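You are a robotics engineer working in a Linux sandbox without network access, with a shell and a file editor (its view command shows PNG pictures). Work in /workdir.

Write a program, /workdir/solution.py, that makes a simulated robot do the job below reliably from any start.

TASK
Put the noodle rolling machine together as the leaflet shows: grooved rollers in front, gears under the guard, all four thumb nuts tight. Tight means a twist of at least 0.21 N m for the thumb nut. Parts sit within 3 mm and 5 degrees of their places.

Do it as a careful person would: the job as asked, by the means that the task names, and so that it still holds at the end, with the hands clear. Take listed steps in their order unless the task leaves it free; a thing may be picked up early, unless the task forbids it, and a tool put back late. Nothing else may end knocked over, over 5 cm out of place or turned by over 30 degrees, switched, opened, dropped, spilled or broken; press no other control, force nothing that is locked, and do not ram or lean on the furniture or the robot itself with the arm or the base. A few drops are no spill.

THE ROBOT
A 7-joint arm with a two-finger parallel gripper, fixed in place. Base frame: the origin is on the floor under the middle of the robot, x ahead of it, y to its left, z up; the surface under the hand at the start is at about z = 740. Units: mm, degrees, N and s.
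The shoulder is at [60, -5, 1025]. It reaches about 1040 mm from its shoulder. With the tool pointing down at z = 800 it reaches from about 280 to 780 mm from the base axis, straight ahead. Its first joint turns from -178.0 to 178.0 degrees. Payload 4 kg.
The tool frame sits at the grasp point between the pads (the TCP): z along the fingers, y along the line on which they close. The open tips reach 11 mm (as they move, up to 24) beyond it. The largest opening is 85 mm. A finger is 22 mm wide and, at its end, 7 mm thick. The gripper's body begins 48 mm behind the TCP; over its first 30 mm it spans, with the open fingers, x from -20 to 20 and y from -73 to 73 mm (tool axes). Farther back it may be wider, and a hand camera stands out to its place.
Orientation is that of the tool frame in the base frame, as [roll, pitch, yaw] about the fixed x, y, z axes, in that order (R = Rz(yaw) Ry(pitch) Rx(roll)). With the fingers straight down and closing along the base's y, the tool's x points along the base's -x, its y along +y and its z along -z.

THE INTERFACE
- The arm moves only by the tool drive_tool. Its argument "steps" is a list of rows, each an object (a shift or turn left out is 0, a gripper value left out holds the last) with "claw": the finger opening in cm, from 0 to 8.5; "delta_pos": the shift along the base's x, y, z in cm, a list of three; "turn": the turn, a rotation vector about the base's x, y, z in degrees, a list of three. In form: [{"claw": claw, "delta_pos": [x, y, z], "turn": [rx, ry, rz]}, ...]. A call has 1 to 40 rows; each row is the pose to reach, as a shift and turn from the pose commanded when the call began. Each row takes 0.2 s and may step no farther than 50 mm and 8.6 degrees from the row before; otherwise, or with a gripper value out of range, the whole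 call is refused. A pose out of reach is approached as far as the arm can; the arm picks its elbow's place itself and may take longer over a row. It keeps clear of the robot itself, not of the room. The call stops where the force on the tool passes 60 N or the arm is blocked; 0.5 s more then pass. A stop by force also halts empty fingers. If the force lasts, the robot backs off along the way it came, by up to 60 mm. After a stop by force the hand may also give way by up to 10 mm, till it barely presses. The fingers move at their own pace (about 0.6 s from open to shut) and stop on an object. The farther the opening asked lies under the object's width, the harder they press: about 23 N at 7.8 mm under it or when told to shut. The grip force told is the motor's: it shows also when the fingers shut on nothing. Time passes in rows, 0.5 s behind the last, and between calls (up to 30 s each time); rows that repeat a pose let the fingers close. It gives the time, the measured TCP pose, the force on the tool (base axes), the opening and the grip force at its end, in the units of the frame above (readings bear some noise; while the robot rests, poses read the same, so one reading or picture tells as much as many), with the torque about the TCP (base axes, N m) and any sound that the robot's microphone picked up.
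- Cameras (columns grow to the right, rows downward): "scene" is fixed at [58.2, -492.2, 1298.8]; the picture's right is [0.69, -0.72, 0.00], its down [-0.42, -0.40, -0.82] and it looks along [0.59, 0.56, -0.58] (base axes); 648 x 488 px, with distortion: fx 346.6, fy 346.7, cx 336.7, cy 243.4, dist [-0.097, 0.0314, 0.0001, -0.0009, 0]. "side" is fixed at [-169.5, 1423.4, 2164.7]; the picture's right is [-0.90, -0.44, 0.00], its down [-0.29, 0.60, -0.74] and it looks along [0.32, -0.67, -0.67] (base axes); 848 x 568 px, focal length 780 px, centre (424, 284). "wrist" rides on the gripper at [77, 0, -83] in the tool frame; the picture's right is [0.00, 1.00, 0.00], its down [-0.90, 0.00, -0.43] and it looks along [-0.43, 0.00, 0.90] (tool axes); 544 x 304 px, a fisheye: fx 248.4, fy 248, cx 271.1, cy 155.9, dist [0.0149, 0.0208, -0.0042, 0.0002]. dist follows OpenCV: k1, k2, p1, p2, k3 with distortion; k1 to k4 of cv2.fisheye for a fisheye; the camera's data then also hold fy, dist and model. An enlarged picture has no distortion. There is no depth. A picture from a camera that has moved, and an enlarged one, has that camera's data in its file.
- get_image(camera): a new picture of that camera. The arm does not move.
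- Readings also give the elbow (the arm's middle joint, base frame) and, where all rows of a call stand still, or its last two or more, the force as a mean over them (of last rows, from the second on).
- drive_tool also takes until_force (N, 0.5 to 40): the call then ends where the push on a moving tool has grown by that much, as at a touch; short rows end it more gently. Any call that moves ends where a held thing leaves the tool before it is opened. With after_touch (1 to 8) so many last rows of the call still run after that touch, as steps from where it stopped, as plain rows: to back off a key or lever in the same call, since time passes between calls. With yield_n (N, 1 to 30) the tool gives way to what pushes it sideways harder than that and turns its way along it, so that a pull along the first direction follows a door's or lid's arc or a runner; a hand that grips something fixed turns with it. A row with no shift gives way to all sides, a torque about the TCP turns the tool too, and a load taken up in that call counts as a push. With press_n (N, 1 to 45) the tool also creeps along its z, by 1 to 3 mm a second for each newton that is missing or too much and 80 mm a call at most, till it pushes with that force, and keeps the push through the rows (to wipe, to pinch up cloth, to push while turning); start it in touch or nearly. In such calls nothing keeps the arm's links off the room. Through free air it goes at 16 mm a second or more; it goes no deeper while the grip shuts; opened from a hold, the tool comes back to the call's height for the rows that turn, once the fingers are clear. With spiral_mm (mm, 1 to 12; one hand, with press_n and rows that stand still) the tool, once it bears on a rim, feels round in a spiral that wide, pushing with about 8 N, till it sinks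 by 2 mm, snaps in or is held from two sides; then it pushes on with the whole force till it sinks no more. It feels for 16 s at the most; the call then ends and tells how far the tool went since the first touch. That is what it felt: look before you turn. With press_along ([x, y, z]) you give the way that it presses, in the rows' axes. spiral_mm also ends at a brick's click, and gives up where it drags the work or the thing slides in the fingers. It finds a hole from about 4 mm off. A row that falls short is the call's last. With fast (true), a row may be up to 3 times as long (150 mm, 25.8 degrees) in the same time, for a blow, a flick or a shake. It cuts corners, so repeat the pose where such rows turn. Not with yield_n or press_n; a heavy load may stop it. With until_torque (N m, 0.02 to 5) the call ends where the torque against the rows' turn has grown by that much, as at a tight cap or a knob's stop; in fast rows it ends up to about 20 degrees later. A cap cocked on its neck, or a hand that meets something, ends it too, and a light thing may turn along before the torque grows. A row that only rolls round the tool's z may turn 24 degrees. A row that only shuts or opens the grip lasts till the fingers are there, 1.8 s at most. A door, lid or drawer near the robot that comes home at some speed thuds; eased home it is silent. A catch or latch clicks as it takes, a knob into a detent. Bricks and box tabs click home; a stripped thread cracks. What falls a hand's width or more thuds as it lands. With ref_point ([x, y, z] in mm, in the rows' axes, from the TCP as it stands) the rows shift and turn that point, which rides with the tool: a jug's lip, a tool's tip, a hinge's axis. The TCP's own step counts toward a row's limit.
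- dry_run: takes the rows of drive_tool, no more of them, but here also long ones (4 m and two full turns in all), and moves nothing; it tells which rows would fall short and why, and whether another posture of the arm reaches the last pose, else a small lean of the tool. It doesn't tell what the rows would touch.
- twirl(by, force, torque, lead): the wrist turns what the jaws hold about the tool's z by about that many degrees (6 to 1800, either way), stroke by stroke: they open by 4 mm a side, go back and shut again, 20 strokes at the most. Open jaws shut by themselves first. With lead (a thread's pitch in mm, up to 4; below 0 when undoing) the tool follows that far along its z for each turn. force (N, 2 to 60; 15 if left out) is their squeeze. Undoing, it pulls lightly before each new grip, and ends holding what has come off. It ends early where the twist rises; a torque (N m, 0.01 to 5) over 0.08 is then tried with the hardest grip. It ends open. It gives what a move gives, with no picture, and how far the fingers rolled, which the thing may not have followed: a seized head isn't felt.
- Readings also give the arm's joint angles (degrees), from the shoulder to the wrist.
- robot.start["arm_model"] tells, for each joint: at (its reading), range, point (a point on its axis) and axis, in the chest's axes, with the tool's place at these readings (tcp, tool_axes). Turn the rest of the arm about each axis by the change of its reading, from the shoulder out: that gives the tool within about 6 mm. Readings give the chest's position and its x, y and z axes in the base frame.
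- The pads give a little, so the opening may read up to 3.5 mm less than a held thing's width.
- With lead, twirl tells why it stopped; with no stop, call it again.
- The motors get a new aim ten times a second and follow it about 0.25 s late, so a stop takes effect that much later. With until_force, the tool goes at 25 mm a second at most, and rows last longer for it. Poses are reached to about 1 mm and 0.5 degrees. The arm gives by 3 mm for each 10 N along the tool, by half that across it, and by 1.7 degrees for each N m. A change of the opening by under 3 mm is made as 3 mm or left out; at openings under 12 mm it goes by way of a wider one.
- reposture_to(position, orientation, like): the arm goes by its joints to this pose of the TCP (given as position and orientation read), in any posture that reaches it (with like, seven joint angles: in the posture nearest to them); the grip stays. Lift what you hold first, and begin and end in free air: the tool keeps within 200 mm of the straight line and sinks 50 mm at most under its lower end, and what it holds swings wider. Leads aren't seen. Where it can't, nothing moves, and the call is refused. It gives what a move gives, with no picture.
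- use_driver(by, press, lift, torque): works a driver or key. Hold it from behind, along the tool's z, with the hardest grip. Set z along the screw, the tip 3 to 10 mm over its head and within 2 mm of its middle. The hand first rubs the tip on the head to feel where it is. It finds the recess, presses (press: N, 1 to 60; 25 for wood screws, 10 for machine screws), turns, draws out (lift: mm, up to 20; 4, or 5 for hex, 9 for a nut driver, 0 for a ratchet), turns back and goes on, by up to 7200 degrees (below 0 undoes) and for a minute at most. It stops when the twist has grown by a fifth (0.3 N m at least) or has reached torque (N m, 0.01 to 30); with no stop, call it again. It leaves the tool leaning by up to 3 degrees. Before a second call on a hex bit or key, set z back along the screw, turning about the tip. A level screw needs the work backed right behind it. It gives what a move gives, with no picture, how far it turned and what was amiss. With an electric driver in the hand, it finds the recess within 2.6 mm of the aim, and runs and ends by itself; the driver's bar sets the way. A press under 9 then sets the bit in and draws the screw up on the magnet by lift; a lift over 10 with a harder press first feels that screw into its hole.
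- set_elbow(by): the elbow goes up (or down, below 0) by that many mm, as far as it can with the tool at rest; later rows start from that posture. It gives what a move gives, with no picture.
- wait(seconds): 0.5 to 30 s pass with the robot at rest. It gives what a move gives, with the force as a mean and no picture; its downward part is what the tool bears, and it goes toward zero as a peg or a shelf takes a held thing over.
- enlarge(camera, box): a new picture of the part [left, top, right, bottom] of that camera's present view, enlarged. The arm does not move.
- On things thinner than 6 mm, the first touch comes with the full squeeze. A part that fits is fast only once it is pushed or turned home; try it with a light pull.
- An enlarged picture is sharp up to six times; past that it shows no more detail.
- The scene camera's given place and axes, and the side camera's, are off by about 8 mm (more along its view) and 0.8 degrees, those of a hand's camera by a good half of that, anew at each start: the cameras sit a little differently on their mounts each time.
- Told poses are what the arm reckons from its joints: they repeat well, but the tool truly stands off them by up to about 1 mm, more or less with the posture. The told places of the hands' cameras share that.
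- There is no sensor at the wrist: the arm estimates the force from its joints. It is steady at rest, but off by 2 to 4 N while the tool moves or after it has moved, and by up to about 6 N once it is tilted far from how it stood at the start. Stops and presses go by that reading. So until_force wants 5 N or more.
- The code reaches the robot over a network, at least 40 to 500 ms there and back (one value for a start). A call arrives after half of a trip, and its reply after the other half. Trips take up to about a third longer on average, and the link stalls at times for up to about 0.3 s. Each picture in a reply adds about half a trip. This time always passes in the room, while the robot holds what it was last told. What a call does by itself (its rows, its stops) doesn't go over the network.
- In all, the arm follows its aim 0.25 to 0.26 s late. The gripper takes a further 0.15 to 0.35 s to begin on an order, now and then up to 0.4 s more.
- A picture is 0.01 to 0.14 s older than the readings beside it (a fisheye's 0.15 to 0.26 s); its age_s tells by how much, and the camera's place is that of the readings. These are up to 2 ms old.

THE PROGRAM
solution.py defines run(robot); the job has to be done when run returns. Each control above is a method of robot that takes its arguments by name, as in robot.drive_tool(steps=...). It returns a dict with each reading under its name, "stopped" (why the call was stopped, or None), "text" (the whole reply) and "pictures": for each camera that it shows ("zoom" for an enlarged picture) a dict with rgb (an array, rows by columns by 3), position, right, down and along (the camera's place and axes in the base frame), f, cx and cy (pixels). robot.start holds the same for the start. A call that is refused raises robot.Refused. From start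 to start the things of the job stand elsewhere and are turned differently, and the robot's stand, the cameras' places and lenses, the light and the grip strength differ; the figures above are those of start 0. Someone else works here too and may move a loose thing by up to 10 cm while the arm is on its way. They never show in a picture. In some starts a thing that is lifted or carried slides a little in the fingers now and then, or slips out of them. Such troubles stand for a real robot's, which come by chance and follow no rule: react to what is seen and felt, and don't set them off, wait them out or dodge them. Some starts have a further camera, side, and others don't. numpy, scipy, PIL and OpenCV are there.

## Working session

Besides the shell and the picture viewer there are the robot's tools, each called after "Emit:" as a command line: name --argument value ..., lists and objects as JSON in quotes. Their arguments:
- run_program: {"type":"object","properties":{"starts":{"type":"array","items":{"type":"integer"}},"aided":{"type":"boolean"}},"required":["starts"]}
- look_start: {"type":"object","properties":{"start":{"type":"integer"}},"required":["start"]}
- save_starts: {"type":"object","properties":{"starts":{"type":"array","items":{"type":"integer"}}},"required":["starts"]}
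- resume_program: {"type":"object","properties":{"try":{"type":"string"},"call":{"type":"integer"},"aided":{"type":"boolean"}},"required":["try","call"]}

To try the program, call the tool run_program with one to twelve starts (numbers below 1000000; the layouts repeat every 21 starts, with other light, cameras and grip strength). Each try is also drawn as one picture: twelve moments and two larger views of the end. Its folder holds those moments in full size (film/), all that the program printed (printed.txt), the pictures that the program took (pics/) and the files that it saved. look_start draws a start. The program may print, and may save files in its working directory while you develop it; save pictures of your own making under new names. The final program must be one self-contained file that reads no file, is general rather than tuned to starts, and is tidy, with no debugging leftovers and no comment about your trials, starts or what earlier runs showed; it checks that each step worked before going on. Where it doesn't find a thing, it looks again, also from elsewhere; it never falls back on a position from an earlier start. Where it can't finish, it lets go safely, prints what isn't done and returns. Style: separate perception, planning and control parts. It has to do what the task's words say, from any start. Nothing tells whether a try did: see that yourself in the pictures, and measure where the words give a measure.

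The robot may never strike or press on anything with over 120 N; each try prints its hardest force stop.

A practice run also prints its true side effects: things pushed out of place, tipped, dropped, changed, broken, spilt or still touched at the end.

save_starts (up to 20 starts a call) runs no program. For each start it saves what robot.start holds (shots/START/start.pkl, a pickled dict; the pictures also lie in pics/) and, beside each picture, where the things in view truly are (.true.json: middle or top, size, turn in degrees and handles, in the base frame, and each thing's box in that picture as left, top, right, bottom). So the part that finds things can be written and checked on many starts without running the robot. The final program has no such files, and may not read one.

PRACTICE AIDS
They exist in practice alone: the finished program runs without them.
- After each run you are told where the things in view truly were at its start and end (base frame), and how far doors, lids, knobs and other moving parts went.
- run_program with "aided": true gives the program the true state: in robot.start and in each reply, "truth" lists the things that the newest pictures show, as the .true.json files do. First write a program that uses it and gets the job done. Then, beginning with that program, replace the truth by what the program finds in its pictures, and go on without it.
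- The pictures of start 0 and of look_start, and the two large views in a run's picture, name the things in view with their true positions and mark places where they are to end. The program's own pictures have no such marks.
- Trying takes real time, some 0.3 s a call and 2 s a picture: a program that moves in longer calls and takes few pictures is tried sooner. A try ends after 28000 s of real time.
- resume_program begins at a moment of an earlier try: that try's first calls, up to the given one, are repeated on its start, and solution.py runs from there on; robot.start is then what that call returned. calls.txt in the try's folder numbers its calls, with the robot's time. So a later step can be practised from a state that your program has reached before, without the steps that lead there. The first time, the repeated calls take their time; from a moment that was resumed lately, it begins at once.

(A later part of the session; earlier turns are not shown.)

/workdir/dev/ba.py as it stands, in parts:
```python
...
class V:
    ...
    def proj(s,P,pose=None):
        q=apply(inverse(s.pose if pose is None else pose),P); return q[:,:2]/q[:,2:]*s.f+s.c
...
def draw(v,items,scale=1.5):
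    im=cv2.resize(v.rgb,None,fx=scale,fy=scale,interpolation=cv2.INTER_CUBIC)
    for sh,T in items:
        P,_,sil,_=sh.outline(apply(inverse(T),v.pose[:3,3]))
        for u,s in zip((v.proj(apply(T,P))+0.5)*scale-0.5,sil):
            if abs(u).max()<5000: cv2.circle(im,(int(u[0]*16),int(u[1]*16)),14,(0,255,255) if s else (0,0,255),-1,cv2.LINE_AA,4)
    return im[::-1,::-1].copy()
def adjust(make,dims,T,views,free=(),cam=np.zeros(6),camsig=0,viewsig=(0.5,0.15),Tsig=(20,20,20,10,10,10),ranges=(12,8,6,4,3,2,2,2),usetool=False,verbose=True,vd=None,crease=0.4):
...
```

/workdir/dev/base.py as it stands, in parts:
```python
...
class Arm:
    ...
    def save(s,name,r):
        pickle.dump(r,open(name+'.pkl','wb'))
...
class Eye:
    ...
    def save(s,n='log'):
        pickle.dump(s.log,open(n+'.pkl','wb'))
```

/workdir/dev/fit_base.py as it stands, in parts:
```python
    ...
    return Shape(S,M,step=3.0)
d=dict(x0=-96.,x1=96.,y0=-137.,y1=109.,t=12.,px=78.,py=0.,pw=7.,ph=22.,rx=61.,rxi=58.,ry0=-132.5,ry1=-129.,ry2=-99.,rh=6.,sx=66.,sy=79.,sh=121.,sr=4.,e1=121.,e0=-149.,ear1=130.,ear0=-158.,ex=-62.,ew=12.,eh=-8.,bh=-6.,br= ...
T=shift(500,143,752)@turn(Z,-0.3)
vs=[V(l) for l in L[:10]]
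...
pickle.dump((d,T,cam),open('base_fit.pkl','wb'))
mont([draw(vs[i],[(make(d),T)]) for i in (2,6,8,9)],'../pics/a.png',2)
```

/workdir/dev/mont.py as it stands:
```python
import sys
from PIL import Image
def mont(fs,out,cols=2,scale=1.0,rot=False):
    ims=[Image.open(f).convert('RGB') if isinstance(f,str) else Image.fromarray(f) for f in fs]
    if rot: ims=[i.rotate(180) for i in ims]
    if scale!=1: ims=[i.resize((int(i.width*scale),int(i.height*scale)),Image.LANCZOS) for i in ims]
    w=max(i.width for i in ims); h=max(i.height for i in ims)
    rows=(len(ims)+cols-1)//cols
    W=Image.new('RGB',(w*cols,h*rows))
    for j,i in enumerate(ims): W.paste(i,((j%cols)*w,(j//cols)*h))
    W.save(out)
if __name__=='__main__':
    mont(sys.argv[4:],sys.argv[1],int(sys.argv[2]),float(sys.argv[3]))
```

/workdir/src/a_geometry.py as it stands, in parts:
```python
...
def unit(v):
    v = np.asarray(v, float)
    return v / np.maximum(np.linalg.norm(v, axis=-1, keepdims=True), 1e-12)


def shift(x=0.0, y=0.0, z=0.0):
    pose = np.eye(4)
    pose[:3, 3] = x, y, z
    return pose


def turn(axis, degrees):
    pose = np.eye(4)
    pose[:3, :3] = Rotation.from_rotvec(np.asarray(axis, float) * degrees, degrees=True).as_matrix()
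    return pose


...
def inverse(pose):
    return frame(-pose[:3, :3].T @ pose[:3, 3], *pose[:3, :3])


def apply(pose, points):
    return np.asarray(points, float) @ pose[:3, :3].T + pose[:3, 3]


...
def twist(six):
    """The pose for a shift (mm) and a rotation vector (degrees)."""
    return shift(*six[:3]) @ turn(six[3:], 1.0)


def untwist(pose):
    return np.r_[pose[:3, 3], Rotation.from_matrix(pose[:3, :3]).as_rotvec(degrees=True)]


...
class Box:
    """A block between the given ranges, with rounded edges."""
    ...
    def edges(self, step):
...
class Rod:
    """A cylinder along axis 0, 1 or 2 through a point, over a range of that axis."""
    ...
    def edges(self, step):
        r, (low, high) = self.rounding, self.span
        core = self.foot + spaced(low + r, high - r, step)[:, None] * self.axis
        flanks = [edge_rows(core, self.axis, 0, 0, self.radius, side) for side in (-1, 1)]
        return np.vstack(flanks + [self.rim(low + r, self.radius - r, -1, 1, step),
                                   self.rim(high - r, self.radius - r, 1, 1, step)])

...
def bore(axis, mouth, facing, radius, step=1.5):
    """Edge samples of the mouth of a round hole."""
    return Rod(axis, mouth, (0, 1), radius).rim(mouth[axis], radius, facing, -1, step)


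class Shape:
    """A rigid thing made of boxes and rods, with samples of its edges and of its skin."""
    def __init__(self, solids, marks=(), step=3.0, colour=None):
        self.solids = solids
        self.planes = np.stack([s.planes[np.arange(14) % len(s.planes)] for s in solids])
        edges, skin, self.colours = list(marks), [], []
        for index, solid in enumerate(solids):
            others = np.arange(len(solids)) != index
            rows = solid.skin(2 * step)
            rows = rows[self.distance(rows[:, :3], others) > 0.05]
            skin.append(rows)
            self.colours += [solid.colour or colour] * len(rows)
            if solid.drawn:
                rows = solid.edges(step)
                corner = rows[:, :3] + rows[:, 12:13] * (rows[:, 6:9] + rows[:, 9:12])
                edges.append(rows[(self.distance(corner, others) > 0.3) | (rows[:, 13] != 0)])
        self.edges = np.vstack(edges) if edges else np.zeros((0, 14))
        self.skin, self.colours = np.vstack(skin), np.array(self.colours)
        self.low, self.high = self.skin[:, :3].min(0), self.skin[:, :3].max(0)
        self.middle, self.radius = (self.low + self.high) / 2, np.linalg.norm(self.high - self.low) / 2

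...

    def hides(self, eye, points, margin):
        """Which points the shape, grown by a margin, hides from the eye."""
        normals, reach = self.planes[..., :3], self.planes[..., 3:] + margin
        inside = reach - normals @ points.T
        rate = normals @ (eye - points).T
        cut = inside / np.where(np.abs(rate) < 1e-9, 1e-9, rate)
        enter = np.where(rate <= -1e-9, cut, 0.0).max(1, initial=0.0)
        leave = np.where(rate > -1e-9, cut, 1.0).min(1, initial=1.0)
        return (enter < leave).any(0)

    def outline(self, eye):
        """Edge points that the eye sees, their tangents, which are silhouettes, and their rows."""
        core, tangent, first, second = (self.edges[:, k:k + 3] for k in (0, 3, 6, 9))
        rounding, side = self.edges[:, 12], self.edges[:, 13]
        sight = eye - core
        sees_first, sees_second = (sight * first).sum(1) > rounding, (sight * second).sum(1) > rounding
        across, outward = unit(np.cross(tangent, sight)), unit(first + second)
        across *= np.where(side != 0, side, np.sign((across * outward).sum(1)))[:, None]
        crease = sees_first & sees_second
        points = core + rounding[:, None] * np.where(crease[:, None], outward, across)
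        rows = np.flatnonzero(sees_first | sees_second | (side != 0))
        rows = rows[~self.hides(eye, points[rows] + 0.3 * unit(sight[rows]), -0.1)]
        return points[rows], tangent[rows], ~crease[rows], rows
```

View /workdir/pics/a.png

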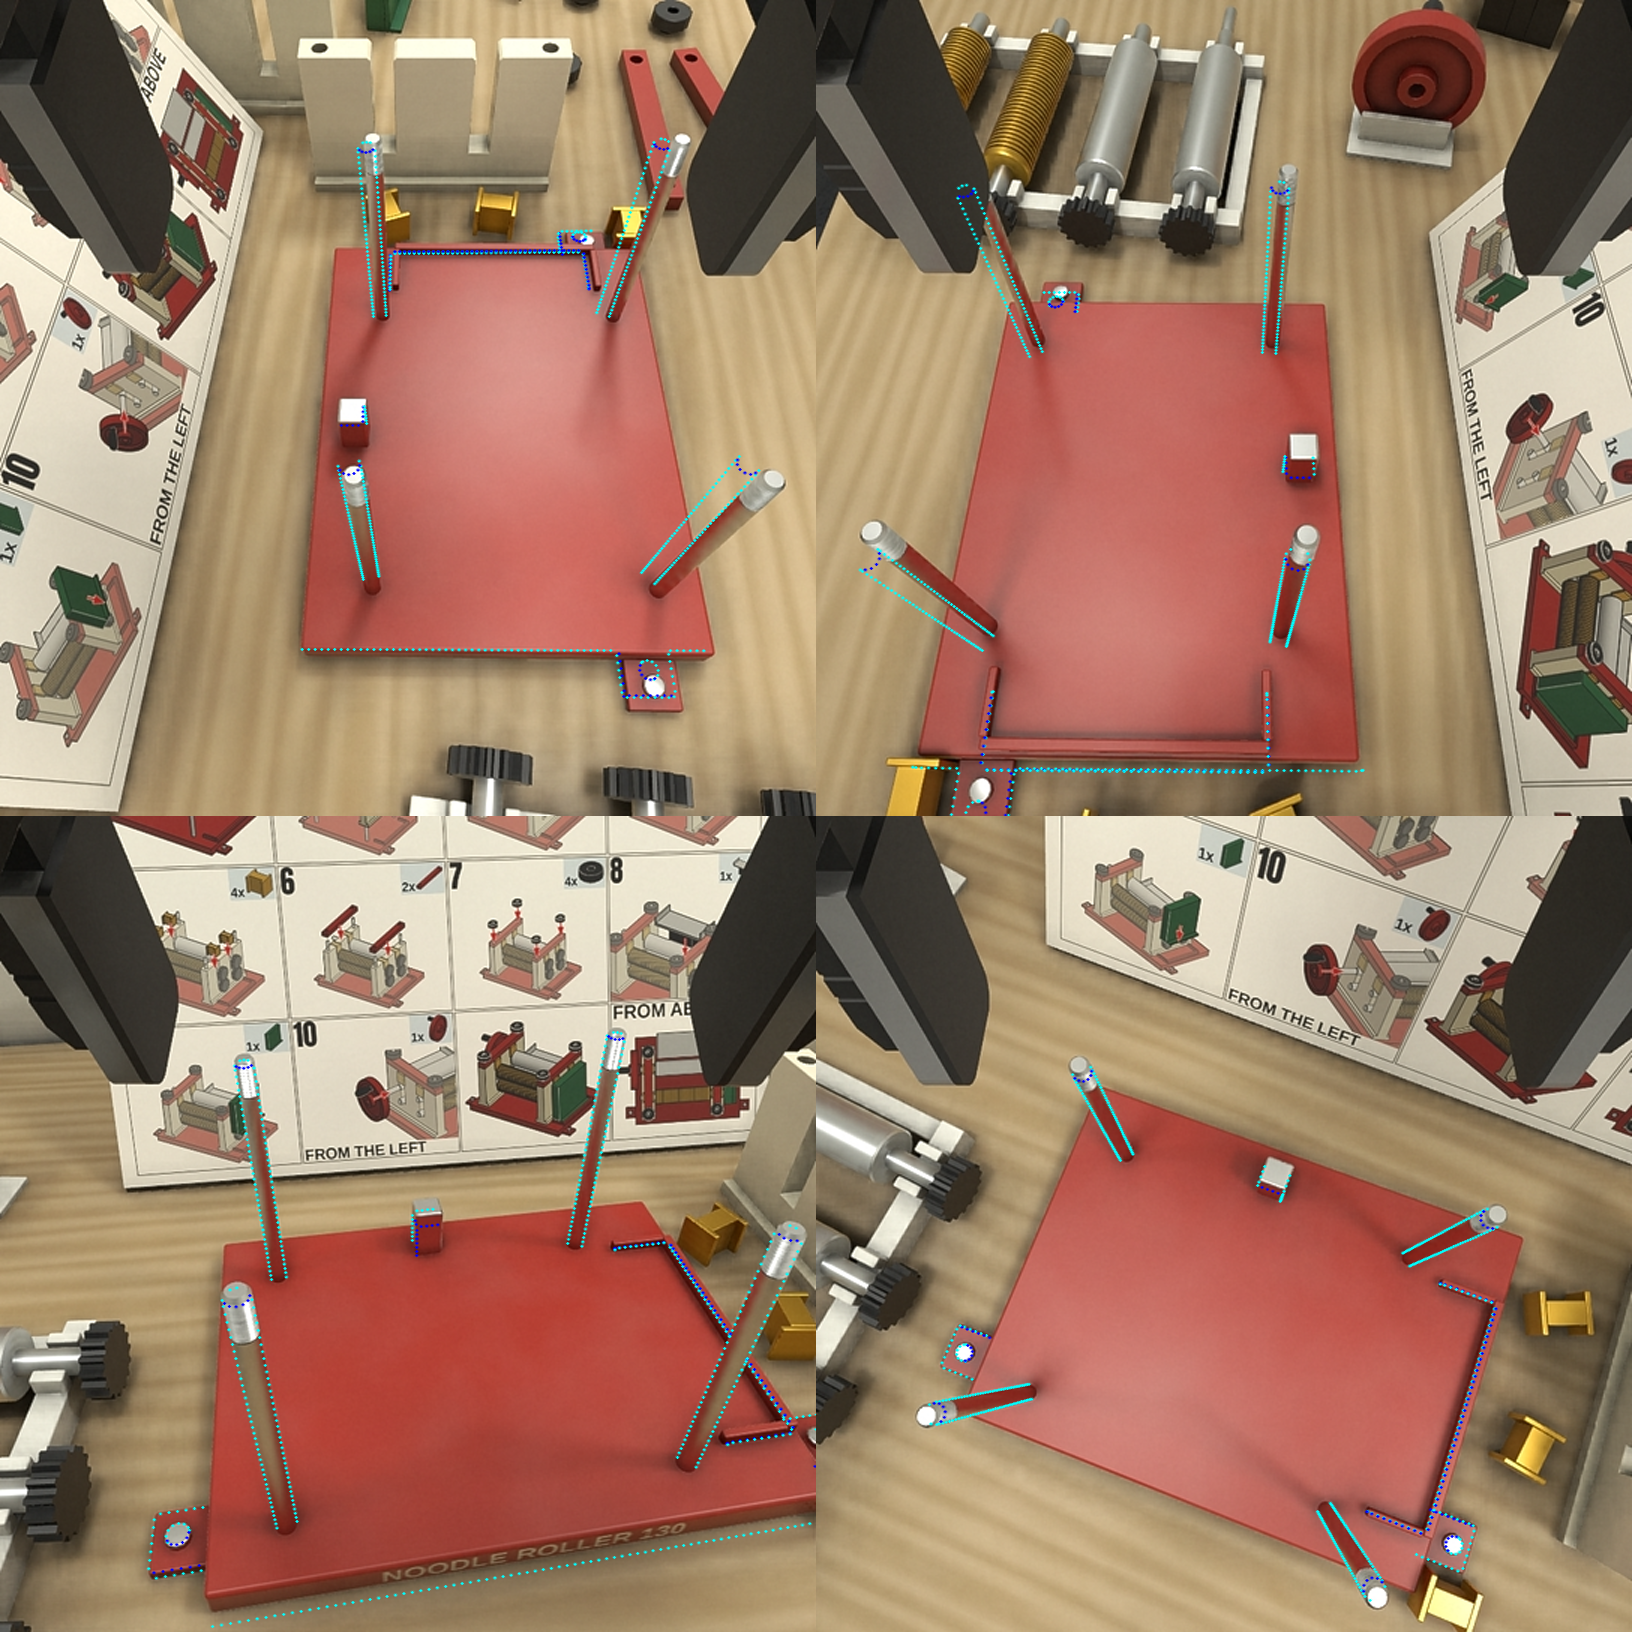

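```bash
cd /workdir/src && python3 - <<'EOF'
s=open('a_geometry.py').read()
s=s.replace("""        edges, skin, self.colours = list(marks), [], []
        for index, solid in enumerate(solids):
            others""","""        edges, skin, self.colours = list(marks), [], []
        owners = [-1] * sum(len(rows) for rows in marks)
        for index, solid in enumerate(solids):
            others""")
s=s.replace("""| (rows[:, 13] != 0)])
""","""| (rows[:, 13] != 0)])
                owners += [index] * len(edges[-1])
        self.owners = np.array(owners)
""")
s=s.replace("""    def hides(self, eye, points, margin):
        \"\"\"Which points the shape, grown by a margin, hides from the eye.\"\"\"""","""    def hides(self, eye, points, margin, owners=-1):
        \"\"\"Which points the shape, grown by a margin, hides from the eye; a point's own solid doesn't count.\"\"\"""")
s=s.replace("return (enter < leave).any(0)","return ((enter < leave) & (np.arange(len(self.planes))[:, None] != owners)).any(0)")
s=s.replace("0.3 * unit(sight[rows]), -0.1)]","0.3 * unit(sight[rows]), -0.1, self.owners[rows])]")
open('a_geometry.py','w').write(s)
EOF
cd ../dev && cat >> ba.py <<'EOF'
from scipy.ndimage import maximum_filter1d, gaussian_filter1d
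def coarse(sh,T,v,sig,R=40,cam=np.zeros(6)):
    """per-view pose search; returns object pose"""
    rng=np.random.default_rng(0); v.pose=v.told@twist(cam); sig=np.array(sig,float)
    for rep in range(2):
        P,E,sil,rows=sh.outline(apply(inverse(T),v.pose[:3,3])); u=v.proj(apply(T,P)); e=unit(v.proj(apply(T,P+0.1*E))-u); n=np.stack([-e[:,1],e[:,0]],1)
        ok=(u>3).all(1)&(u<540).all(1); P,u,n,e,sil=P[ok],u[ok],n[ok],e[ok],sil[ok]
        J=np.stack([((v.proj(apply(T@twist(h*0.01),P))-u)*n).sum(1)/0.01 for h in np.eye(6)],1)
        k=np.arange(-R-1,R+2.); prof=0
        for o in (-2,0,2):
            m=(u[:,None]+k[None,:,None]*n[:,None]+o*e[:,None]).astype(np.float32)
            prof=prof+cv2.remap(v.img,m[...,0],m[...,1],cv2.INTER_LINEAR,borderMode=cv2.BORDER_REPLICATE)/3
        g=np.linalg.norm(prof[:,2:]-prof[:,:-2],axis=2); g=g**2/(g**2+12**2)
        pop=np.zeros((1,6)); sp=sig.copy()
        for tol in (R/8,R/16,R/32,R/60):
            G=gaussian_filter1d(maximum_filter1d(g,2*int(tol/2)+1,axis=1),max(tol/2,0.5),axis=1)*np.where(sil,1,0.5)[:,None]
            c=np.vstack([pop,pop[rng.integers(len(pop),size=2500)]+rng.normal(size=(2500,6))*sp])
            idx=np.clip(np.rint(c@J.T)+R,0,2*R).astype(int)
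            sc=G[np.arange(len(u)),idx].mean(1); pop=c[np.argsort(-sc)[:10]]; sp=sp*0.45
        T=T@twist(pop[0]); sig=sig*0.3; R=max(R//3,8)
    return T
def seed(sh,T,views,sig,cam=np.zeros(6),R=40):
    vd=[]
    for v in views:
        Ti=coarse(sh,T,v,sig,R,cam); vd.append(untwist(inverse(v.pose)@T@inverse(Ti)@v.pose))
    return np.array(vd)
EOF
sed -i 's/^d,T,cam,vd=adjust(make,d,T,vs,(),.*/vd=seed(make(d),T,vs,(5,5,3,0.4,0.4,0.7))\nd,T,cam,vd=adjust(make,d,T,vs,d.keys(),camsig=0,viewsig=(8,1),vd=vd,ranges=(6,5,4,3,3))/; s/^d,T,cam,vd=adjust(make,d,T,vs,d.keys(),cam=cam.*/d,T,cam,vd=adjust(make,d,T,vs,d.keys(),cam=cam,camsig=1,vd=vd,ranges=(4,4,3,3,2,2))/; s/y0=-137./y0=-136.3/' fit_base.py; python3 fit_base.py
```

```text
pose [499.97 148.37 736.34   0.07   0.    -0.43] cam [ 0. -0. -0. -0.  0.  0.] res [[0.37 0.29 0.33 0.22 0.22 0.49 0.4  0.32 0.38 0.38]
 [0.96 0.96 0.96 0.99 0.9  0.99 0.94 0.97 0.97 0.98]]
{'x0': -96.88, 'x1': 102.5, 'y0': -140.17, 'y1': 113.34, 't': 12.28, 'px': 81.3, 'py': -0.11, 'pw': 6.95, 'ph': 30.07, 'rx': 62.91, 'rxi': 60.9, 'ry0': -138.76, 'ry1': -134.85, 'ry2': -102.04, 'rh': 3.09, 'sx': 69.22, 'sy': 82.93, 'sh': 125.2, 'sr': 4.07, 'e1': 125.77, 'e0': -152.1, 'ear1': 136.16, 'ear0': -162.56, 'ex': -63.37, 'ew': 12.08, 'eh': -7.6, 'bh': -4.72, 'br': 4.45}
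pose [496.79 149.45 749.44   0.09   0.16  -0.26] cam [  3.22   0.33 -13.61  -0.1    0.57  -0.07] res [[0.29 0.28 0.3  0.23 0.23 0.45 0.25 0.23 0.33 0.28]
 [0.94 0.96 0.95 0.94 0.89 0.96 0.92 0.92 0.95 0.96]]
{'x0': -95.87, 'x1': 102.37, 'y0': -138.8, 'y1': 113.24, 't': 13.19, 'px': 81.24, 'py': 0.0, 'pw': 7.0, 'ph': 29.81, 'rx': 63.12, 'rxi': 60.53, 'ry0': -138.68, 'ry1': -135.0, 'ry2': -101.84, 'rh': 0.88, 'sx': 69.21, 'sy': 82.9, 'sh': 124.85, 'sr': 4.09, 'e1': 125.72, 'e0': -151.44, 'ear1': 136.31, 'ear0': -161.38, 'ex': -63.29, 'ew': 11.89, 'eh': -8.14, 'bh': -5.45, 'br': 4.45}
[[-0.08 -0.79  1.09  0.08  0.02 -0.  ]
 [-0.35 -0.33  1.04  0.02 -0.11 -0.17]
 [-0.34 -0.    0.54 -0.06 -0.17 -0.13]
 [-0.09  1.53 -4.71 -0.17 -0.09 -0.05]
 [ 0.27  0.69 -1.04 -0.15  0.   -0.02]
 [-0.15 -0.2  -1.97 -0.31  0.33  0.37]
 [ 0.21 -0.64  1.72  0.    0.15  0.06]
 [-0.   -0.14  1.33  0.17  0.07  0.04]
 [ 0.03 -0.67  0.74  0.15 -0.12 -0.06]
 [ 0.52  0.56  1.13  0.25 -0.04 -0.03]]
```

View /workdir/pics/a.png

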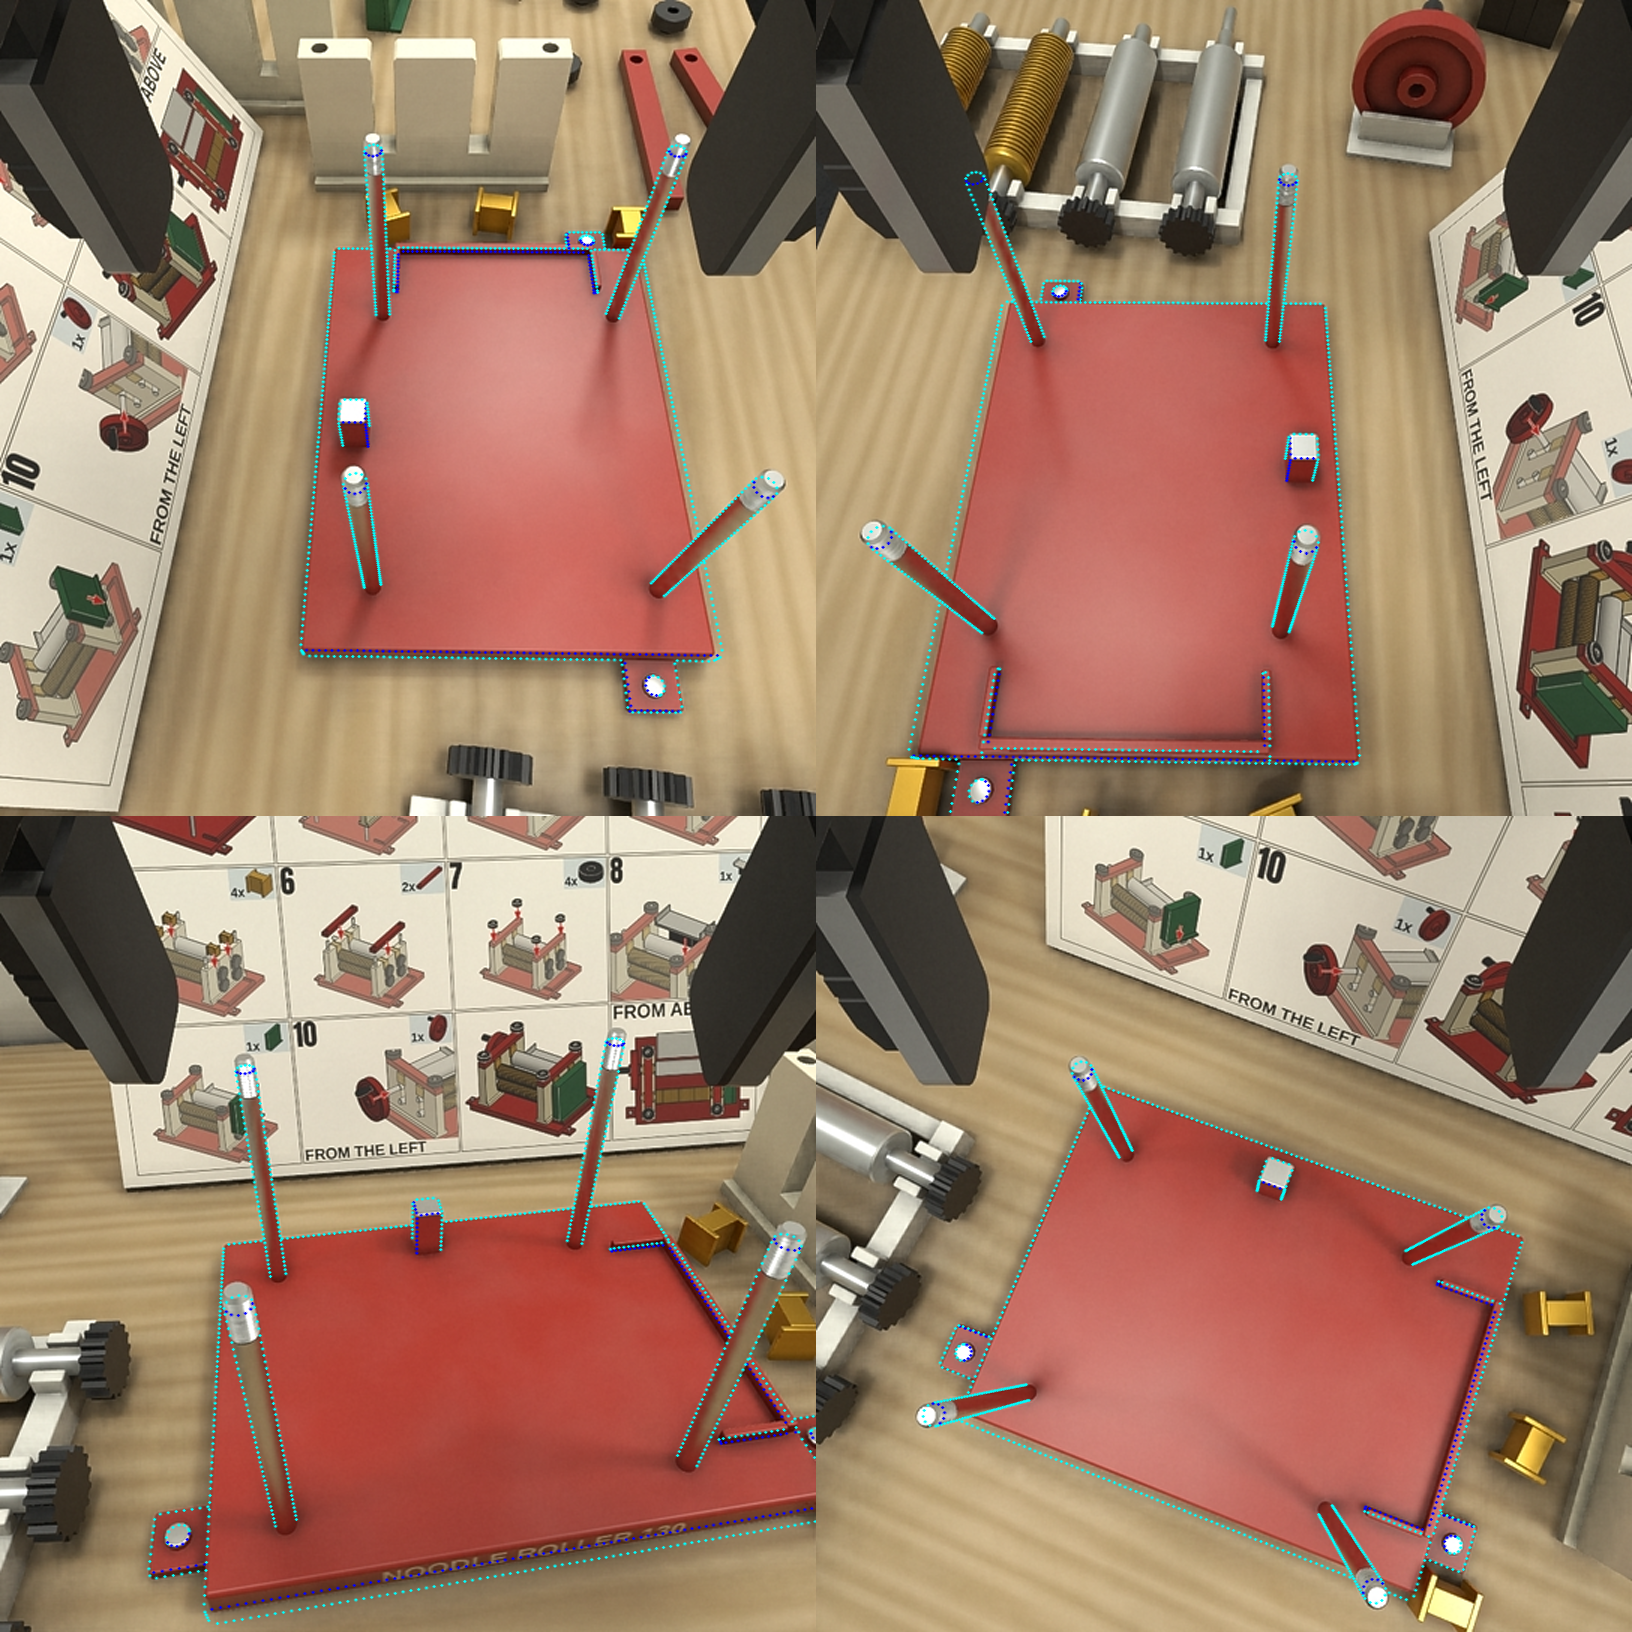

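```bash
cd /workdir/dev && python3 - <<'EOF'
s=open('fit_base.py').read()
a=s.index('d=dict(');b=s.index('T=shift')
s=s[:a]+"d=dict(x0=-88.,x1=97.7,y0=-133.,y1=108.,t=12.,px=77.5,py=0.,pw=6.7,ph=27.,rx=61.,rxi=57.5,ry0=-131.3,ry1=-127.5,ry2=-97.,rh=6.,sx=66.,sy=79.,sh=123.,sr=4.,e1=120.,e0=-145.,ear1=130.,ear0=-155.,ex=-60.3,ew=11.4,eh=-8.,bh=-5.,br=4.5)\nfree=[k for k in d if k!='sx']\n"+s[b:]
s=s.replace('d.keys()','free').replace('500,143,752','498,148,752').replace("(2,6,8,9)],'../pics/a.png',2","(6,8)],'../pics/a.png',2")
open('fit_base.py','w').write(s)
EOF
python3 fit_base.py | grep -v flip
```

```text
pose [499.58 149.2  756.12   0.07   0.08  -0.45] cam [ 0.  0.  0. -0.  0.  0.] res [[0.45 0.26 0.26 0.28 0.24 0.31 0.19 0.26 0.33 0.21]
 [1.   1.   1.   1.   0.94 1.   0.98 1.   1.   1.  ]]
{'x0': -87.26, 'x1': 97.47, 'y0': -131.57, 'y1': 107.62, 't': 14.32, 'px': 77.71, 'py': 0.01, 'pw': 6.51, 'ph': 27.3, 'rx': 58.93, 'rxi': 57.5, 'ry0': -130.34, 'ry1': -125.59, 'ry2': -96.51, 'rh': 4.76, 'sy': 79.09, 'sh': 122.51, 'sr': 3.87, 'e1': 120.06, 'e0': -144.27, 'ear1': 129.92, 'ear0': -153.96, 'ex': -60.11, 'ew': 11.56, 'eh': -8.99, 'bh': -6.78, 'br': 4.28}
pose [500.13 149.92 755.18   0.11   0.06  -0.09] cam [ 2.24  0.64  1.71 -0.18  0.72 -0.22] res [[0.38 0.29 0.22 0.2  0.19 0.22 0.15 0.22 0.23 0.15]
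 [1.   1.   0.99 1.   0.93 0.99 0.97 0.98 1.   0.99]]
{'x0': -87.21, 'x1': 97.44, 'y0': -131.41, 'y1': 107.77, 't': 14.53, 'px': 77.79, 'py': 0.05, 'pw': 6.56, 'ph': 27.19, 'rx': 57.78, 'rxi': 57.36, 'ry0': -130.07, 'ry1': -125.37, 'ry2': -96.68, 'rh': 5.14, 'sy': 79.06, 'sh': 122.36, 'sr': 3.89, 'e1': 120.02, 'e0': -144.18, 'ear1': 129.91, 'ear0': -153.98, 'ex': -59.99, 'ew': 11.81, 'eh': -9.13, 'bh': -6.75, 'br': 4.26}
[[-0.09  0.41 -0.18  0.06  0.03 -0.02]
 [-0.58  0.82 -0.44  0.08  0.12  0.01]
 [ 0.23  0.19 -0.15  0.   -0.09 -0.06]
 [-0.22 -0.36  0.2  -0.06  0.02 -0.02]
 [-0.43 -0.09 -0.14  0.04  0.14  0.02]
 [ 0.44 -0.13  0.16  0.01  0.02  0.08]
 [ 0.06 -0.07  0.06 -0.    0.    0.  ]
 [-0.18 -0.47  0.35 -0.09 -0.    0.02]
 [ 0.15 -0.46  0.22 -0.13 -0.08 -0.03]
 [ 0.65  0.17 -0.08  0.09 -0.1  -0.04]]
```

View /workdir/pics/a.png

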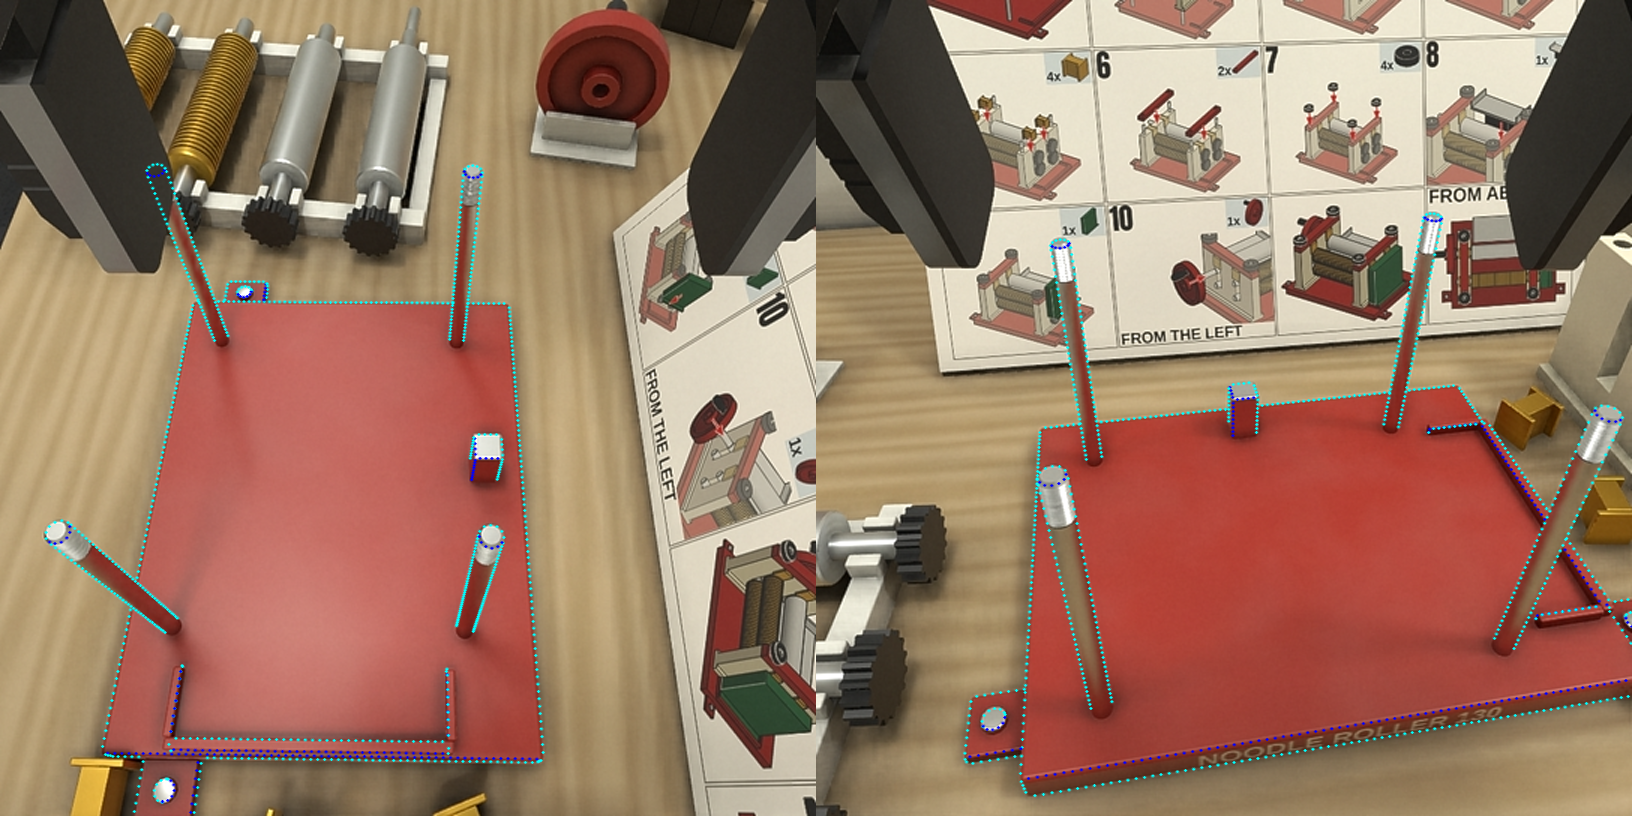

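```bash
cd /workdir/dev && cat > fit_parts.py <<'EOF'
from ba import *
L=pickle.load(open('log12.pkl','rb')); cam=np.array([2.2,0.6,0.8,-0.18,0.72,-0.22])
def frame_(d):
    w=d['w'];S=[Box((-d['fw'],d['fw']),(-78,78),(0,d['fh'])),Box((-w,w),(-78,78),(d['fh'],d['sb'])),Box((-w,w),(-d['a'],d['a']),(d['sb'],d['h']))]
    for s in (-1,1): S.append(Box((-w,w),(s*d['b'],s*78),(d['sb'],d['h'])))
    return Shape(S,[bore(2,(0,s*d['hy'],d['h']),1,d['hr']) for s in (-1,1)],2.0)
def bar(d): return Shape([Box((-d['w'],d['w']),(-78,78),(0,d['h']))],[bore(2,(0,s*d['hy'],d['h']),1,d['hr']) for s in (-1,1)],2.0)
def block(d): return Shape([Box((s*d['i'],s*d['o']),(-11,11),(0,d['h']),0.9) for s in (-1,1)]+[Box((-d['i'],d['i']),(-d['w'],d['w']),(0,d['h2']),0.3)],(),1.0)
def nut(d): return Shape([Rod(2,(0,0,0),(d['lo'],d['h']),d['r'],0.7)],[bore(2,(0,0,d['h']),1,d['r1'],0.7),bore(2,(0,0,d['h']-0.7),1,d['r2'],0.7)],1.0)
def guard(d):
    S=[Box((d['a'],d['b']),(-56,56),(0,d['h']),0.8),Box((d['b'],d['c']),(-56,56),(0,d['lh']),0.8),Box((d['o'],d['a']),(-56,56),(d['th'],d['h']),0.8)]
    for s in (-1,1): S.append(Box((d['o'],d['a']),(s*d['e'],s*56),(0,d['th']),0.8))
    return Shape(S,(),2.0)
def roller(d,long=False):
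    S=[Rod(0,(0,0,0),(-d['l'],d['l']),d['r'],0.5),Rod(0,(0,0,0),(d['s0'],-d['l']),d['sr'],0.5),Rod(0,(0,0,0),(d['l'],d['g0']),d['sr']),Rod(0,(0,0,0),(d['g0'],d['g1']),d['gr'])]
    if long: S.append(Rod(0,(0,0,0),(d['t0'],d['s0']),d['tr'],0.5))
    return Shape(S,(),2.0)
def wheel(d):
    S=[Rod(0,(0,0,0),(-d['w'],d['w']),42,0.7),Rod(0,(0,0,0),(d['w'],d['h1']),d['hr'],0.7),Rod(0,(0,0,0),(d['h0'],-d['w']),d['hr'],0.7),Rod(0,(0,d['ky'],d['kz']),(d['k0'],-d['w']),d['kr'],2.)]
    return Shape(S,[bore(0,(d['h1'],0,0),1,d['br']),bore(0,(d['w'],0,0),1,d['ir'])],2.0)
def feed(d):
    S=[Box((-60,60),(-d['w'],d['w']),(d['z0'],d['z1']),0.8),Box((-d['bl'],d['bl']),(d['b0'],d['b1']),(0,d['z0']),0.8)]
    for s in (-1,1): S.append(Box((s*d['li'],s*60),(-d['w'],d['w']),(d['z1'],d['h']),0.8))
    return Shape(S,(),2.0)
jobs=dict(
 frame=(frame_,dict(w=9.,fw=15.,fh=6.,sb=33.,a=21.,b=34.,h=94.,hy=66.,hr=4.7),shift(537,-59,740)@turn(Z,-90),range(10,14),25),
 bar=(bar,dict(w=9.,h=12.,hy=66.,hr=4.7),shift(384,-105,740),range(14,18),25),
 block=(block,dict(i=9.6,o=12.5,h=22.,h2=22.,w=6.),shift(464,-284,740)@turn(Z,55),range(18,22),60),
 nut=(nut,dict(lo=3.,h=15.,r=14.,r1=4.8,r2=4.1),shift(347,-229,740),range(22,25),60),
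 guard=(guard,dict(a=3.,b=6.,c=14.,o=-14.,h=92.,lh=3.,th=89.,e=53.),shift(565,-279,740)@turn(Z,170),range(25,30),25),
 roller=(roller,dict(l=65.,r=14.,s0=-97.,sr=6.,g0=93.,g1=105.,gr=15.),shift(465,406,764)@turn(Z,-96)@shift(-4,0,0),range(30,34),20),
 drive=(lambda d:roller(d,1),dict(l=65.,r=14.,s0=-100.,sr=6.,g0=93.,g1=105.,gr=15.,t0=-128.,tr=5.),shift(528,414,764)@turn(Z,-96)@shift(11.5,0,0),range(30,34),20),
 wheel=(wheel,dict(w=8.,h1=16.,h0=-10.,hr=12.,ky=0.,kz=28.,k0=-35.,kr=7.,br=5.3,ir=34.),shift(666,430,786)@turn(Z,-101)@shift(9,0,0),range(34,36),30),
 feed=(feed,dict(w=26.5,z0=46.,z1=50.,bl=30.,b0=-15.,b1=15.,li=57.,h=62.),shift(771,547,740)@turn(Z,152),range(36,38),30))
if __name__=='__main__':
  ims=[]
  for k in sys.argv[1:]:
    mk,d,T,ii,R=jobs[k]; vs=[V(L[i]) for i in ii]; print(k)
    vd=seed(mk(d),T,vs,(1.2,1.2,1,0.3,0.3,0.7),cam,R)
    s=R/25
    d,T,_,vd=adjust(mk,d,T,vs,d.keys(),cam=cam,vd=vd*0.5,viewsig=(0.4,0.1),Tsig=(3,3,0.5,.3,.3,2),ranges=[int(r*s+.5) for r in (10,8,8,6,6,5,4,4,3,3,2,2)])
    ims+=[draw(v,[(mk(d),T)],1) for v in (vs[0],vs[-1] if k in('wheel','feed','nut') else vs[2])]
  mont(ims,'../pics/a.png',4 if len(ims)>6 else 3)
EOF
python3 fit_parts.py frame bar block nut guard roller drive wheel feed | grep -v flip | grep -v '^ \['; python3 -c "
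from PIL import Image
i=Image.open('../pics/a.png'); i.crop((0,1088,2176,2720)).resize((1740,1305),Image.LANCZOS).save('../pics/b.png')"
```

```text
frame
pose [537.37 -59.17 741.43   0.09  -0.02 -89.94] cam [ 2.2   0.6   0.8  -0.18  0.72 -0.22] res [[0.21 0.15 0.18 0.15]
{'w': 8.93, 'fw': 15.05, 'fh': 7.03, 'sb': 27.17, 'a': 23.29, 'b': 36.83, 'h': 93.93, 'hy': 66.13, 'hr': 4.7}
bar
pose [ 383.71 -105.92  740.94    0.19    0.08    0.22] cam [ 2.2   0.6   0.8  -0.18  0.72 -0.22] res [[0.12 0.43 0.42 0.53]
{'w': 8.8, 'h': 11.83, 'hy': 66.16, 'hr': 4.92}
block
pose [ 462.35 -284.01  742.29   -0.51    0.37   54.47] cam [ 2.2   0.6   0.8  -0.18  0.72 -0.22] res [[0.76 0.6  0.52 0.41]
{'i': 9.77, 'o': 12.34, 'h': 22.02, 'h2': 21.75, 'w': 5.74}
nut
pose [ 347.58 -229.87  740.      0.05   -0.01    1.11] cam [ 2.2   0.6   0.8  -0.18  0.72 -0.22] res [[1.3  1.07 0.97]
{'lo': 5.11, 'h': 14.62, 'r': 15.04, 'r1': 4.45, 'r2': 4.1}
guard
pose [ 564.81 -279.57  741.05   -0.03   -0.04  170.07] cam [ 2.2   0.6   0.8  -0.18  0.72 -0.22] res [[0.08 0.15 0.27 0.11 0.08]
{'a': 0.54, 'b': 4.37, 'c': 13.92, 'o': -14.63, 'h': 92.07, 'lh': 3.83, 'th': 87.95, 'e': 51.71}
roller
pose [465.67 409.77 764.14   0.25   0.21 -96.4 ] cam [ 2.2   0.6   0.8  -0.18  0.72 -0.22] res [[0.17 0.4  0.29 0.2 ]
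{'l': 62.92, 'r': 16.1, 's0': -97.16, 'sr': 6.08, 'g0': 95.73, 'g1': 105.09, 'gr': 16.69}
drive
pose [527.51 402.77 764.39   0.06   0.32 -96.38] cam [ 2.2   0.6   0.8  -0.18  0.72 -0.22] res [[0.18 0.16 0.15 0.17]
{'l': 62.72, 'r': 16.13, 's0': -97.0, 'sr': 6.02, 'g0': 95.81, 'g1': 105.09, 'gr': 16.8, 't0': -127.06, 'tr': 4.8}
wheel
pose [661.4  417.86 787.69   1.44   1.21 -99.76] cam [ 2.2   0.6   0.8  -0.18  0.72 -0.22] res [[0.6  0.69]
{'w': 7.8, 'h1': 13.85, 'h0': -10.0, 'hr': 11.97, 'ky': 1.76, 'kz': 25.26, 'k0': -35.63, 'kr': 6.86, 'br': 5.82, 'ir': 34.34}
feed
pose [773.58 549.75 738.42  -0.51   0.21 151.76] cam [ 2.2   0.6   0.8  -0.18  0.72 -0.22] res [[0.35 0.42]
{'w': 27.77, 'z0': 45.18, 'z1': 49.77, 'bl': 30.64, 'b0': -15.09, 'b1': 16.51, 'li': 59.17, 'h': 62.06}
```

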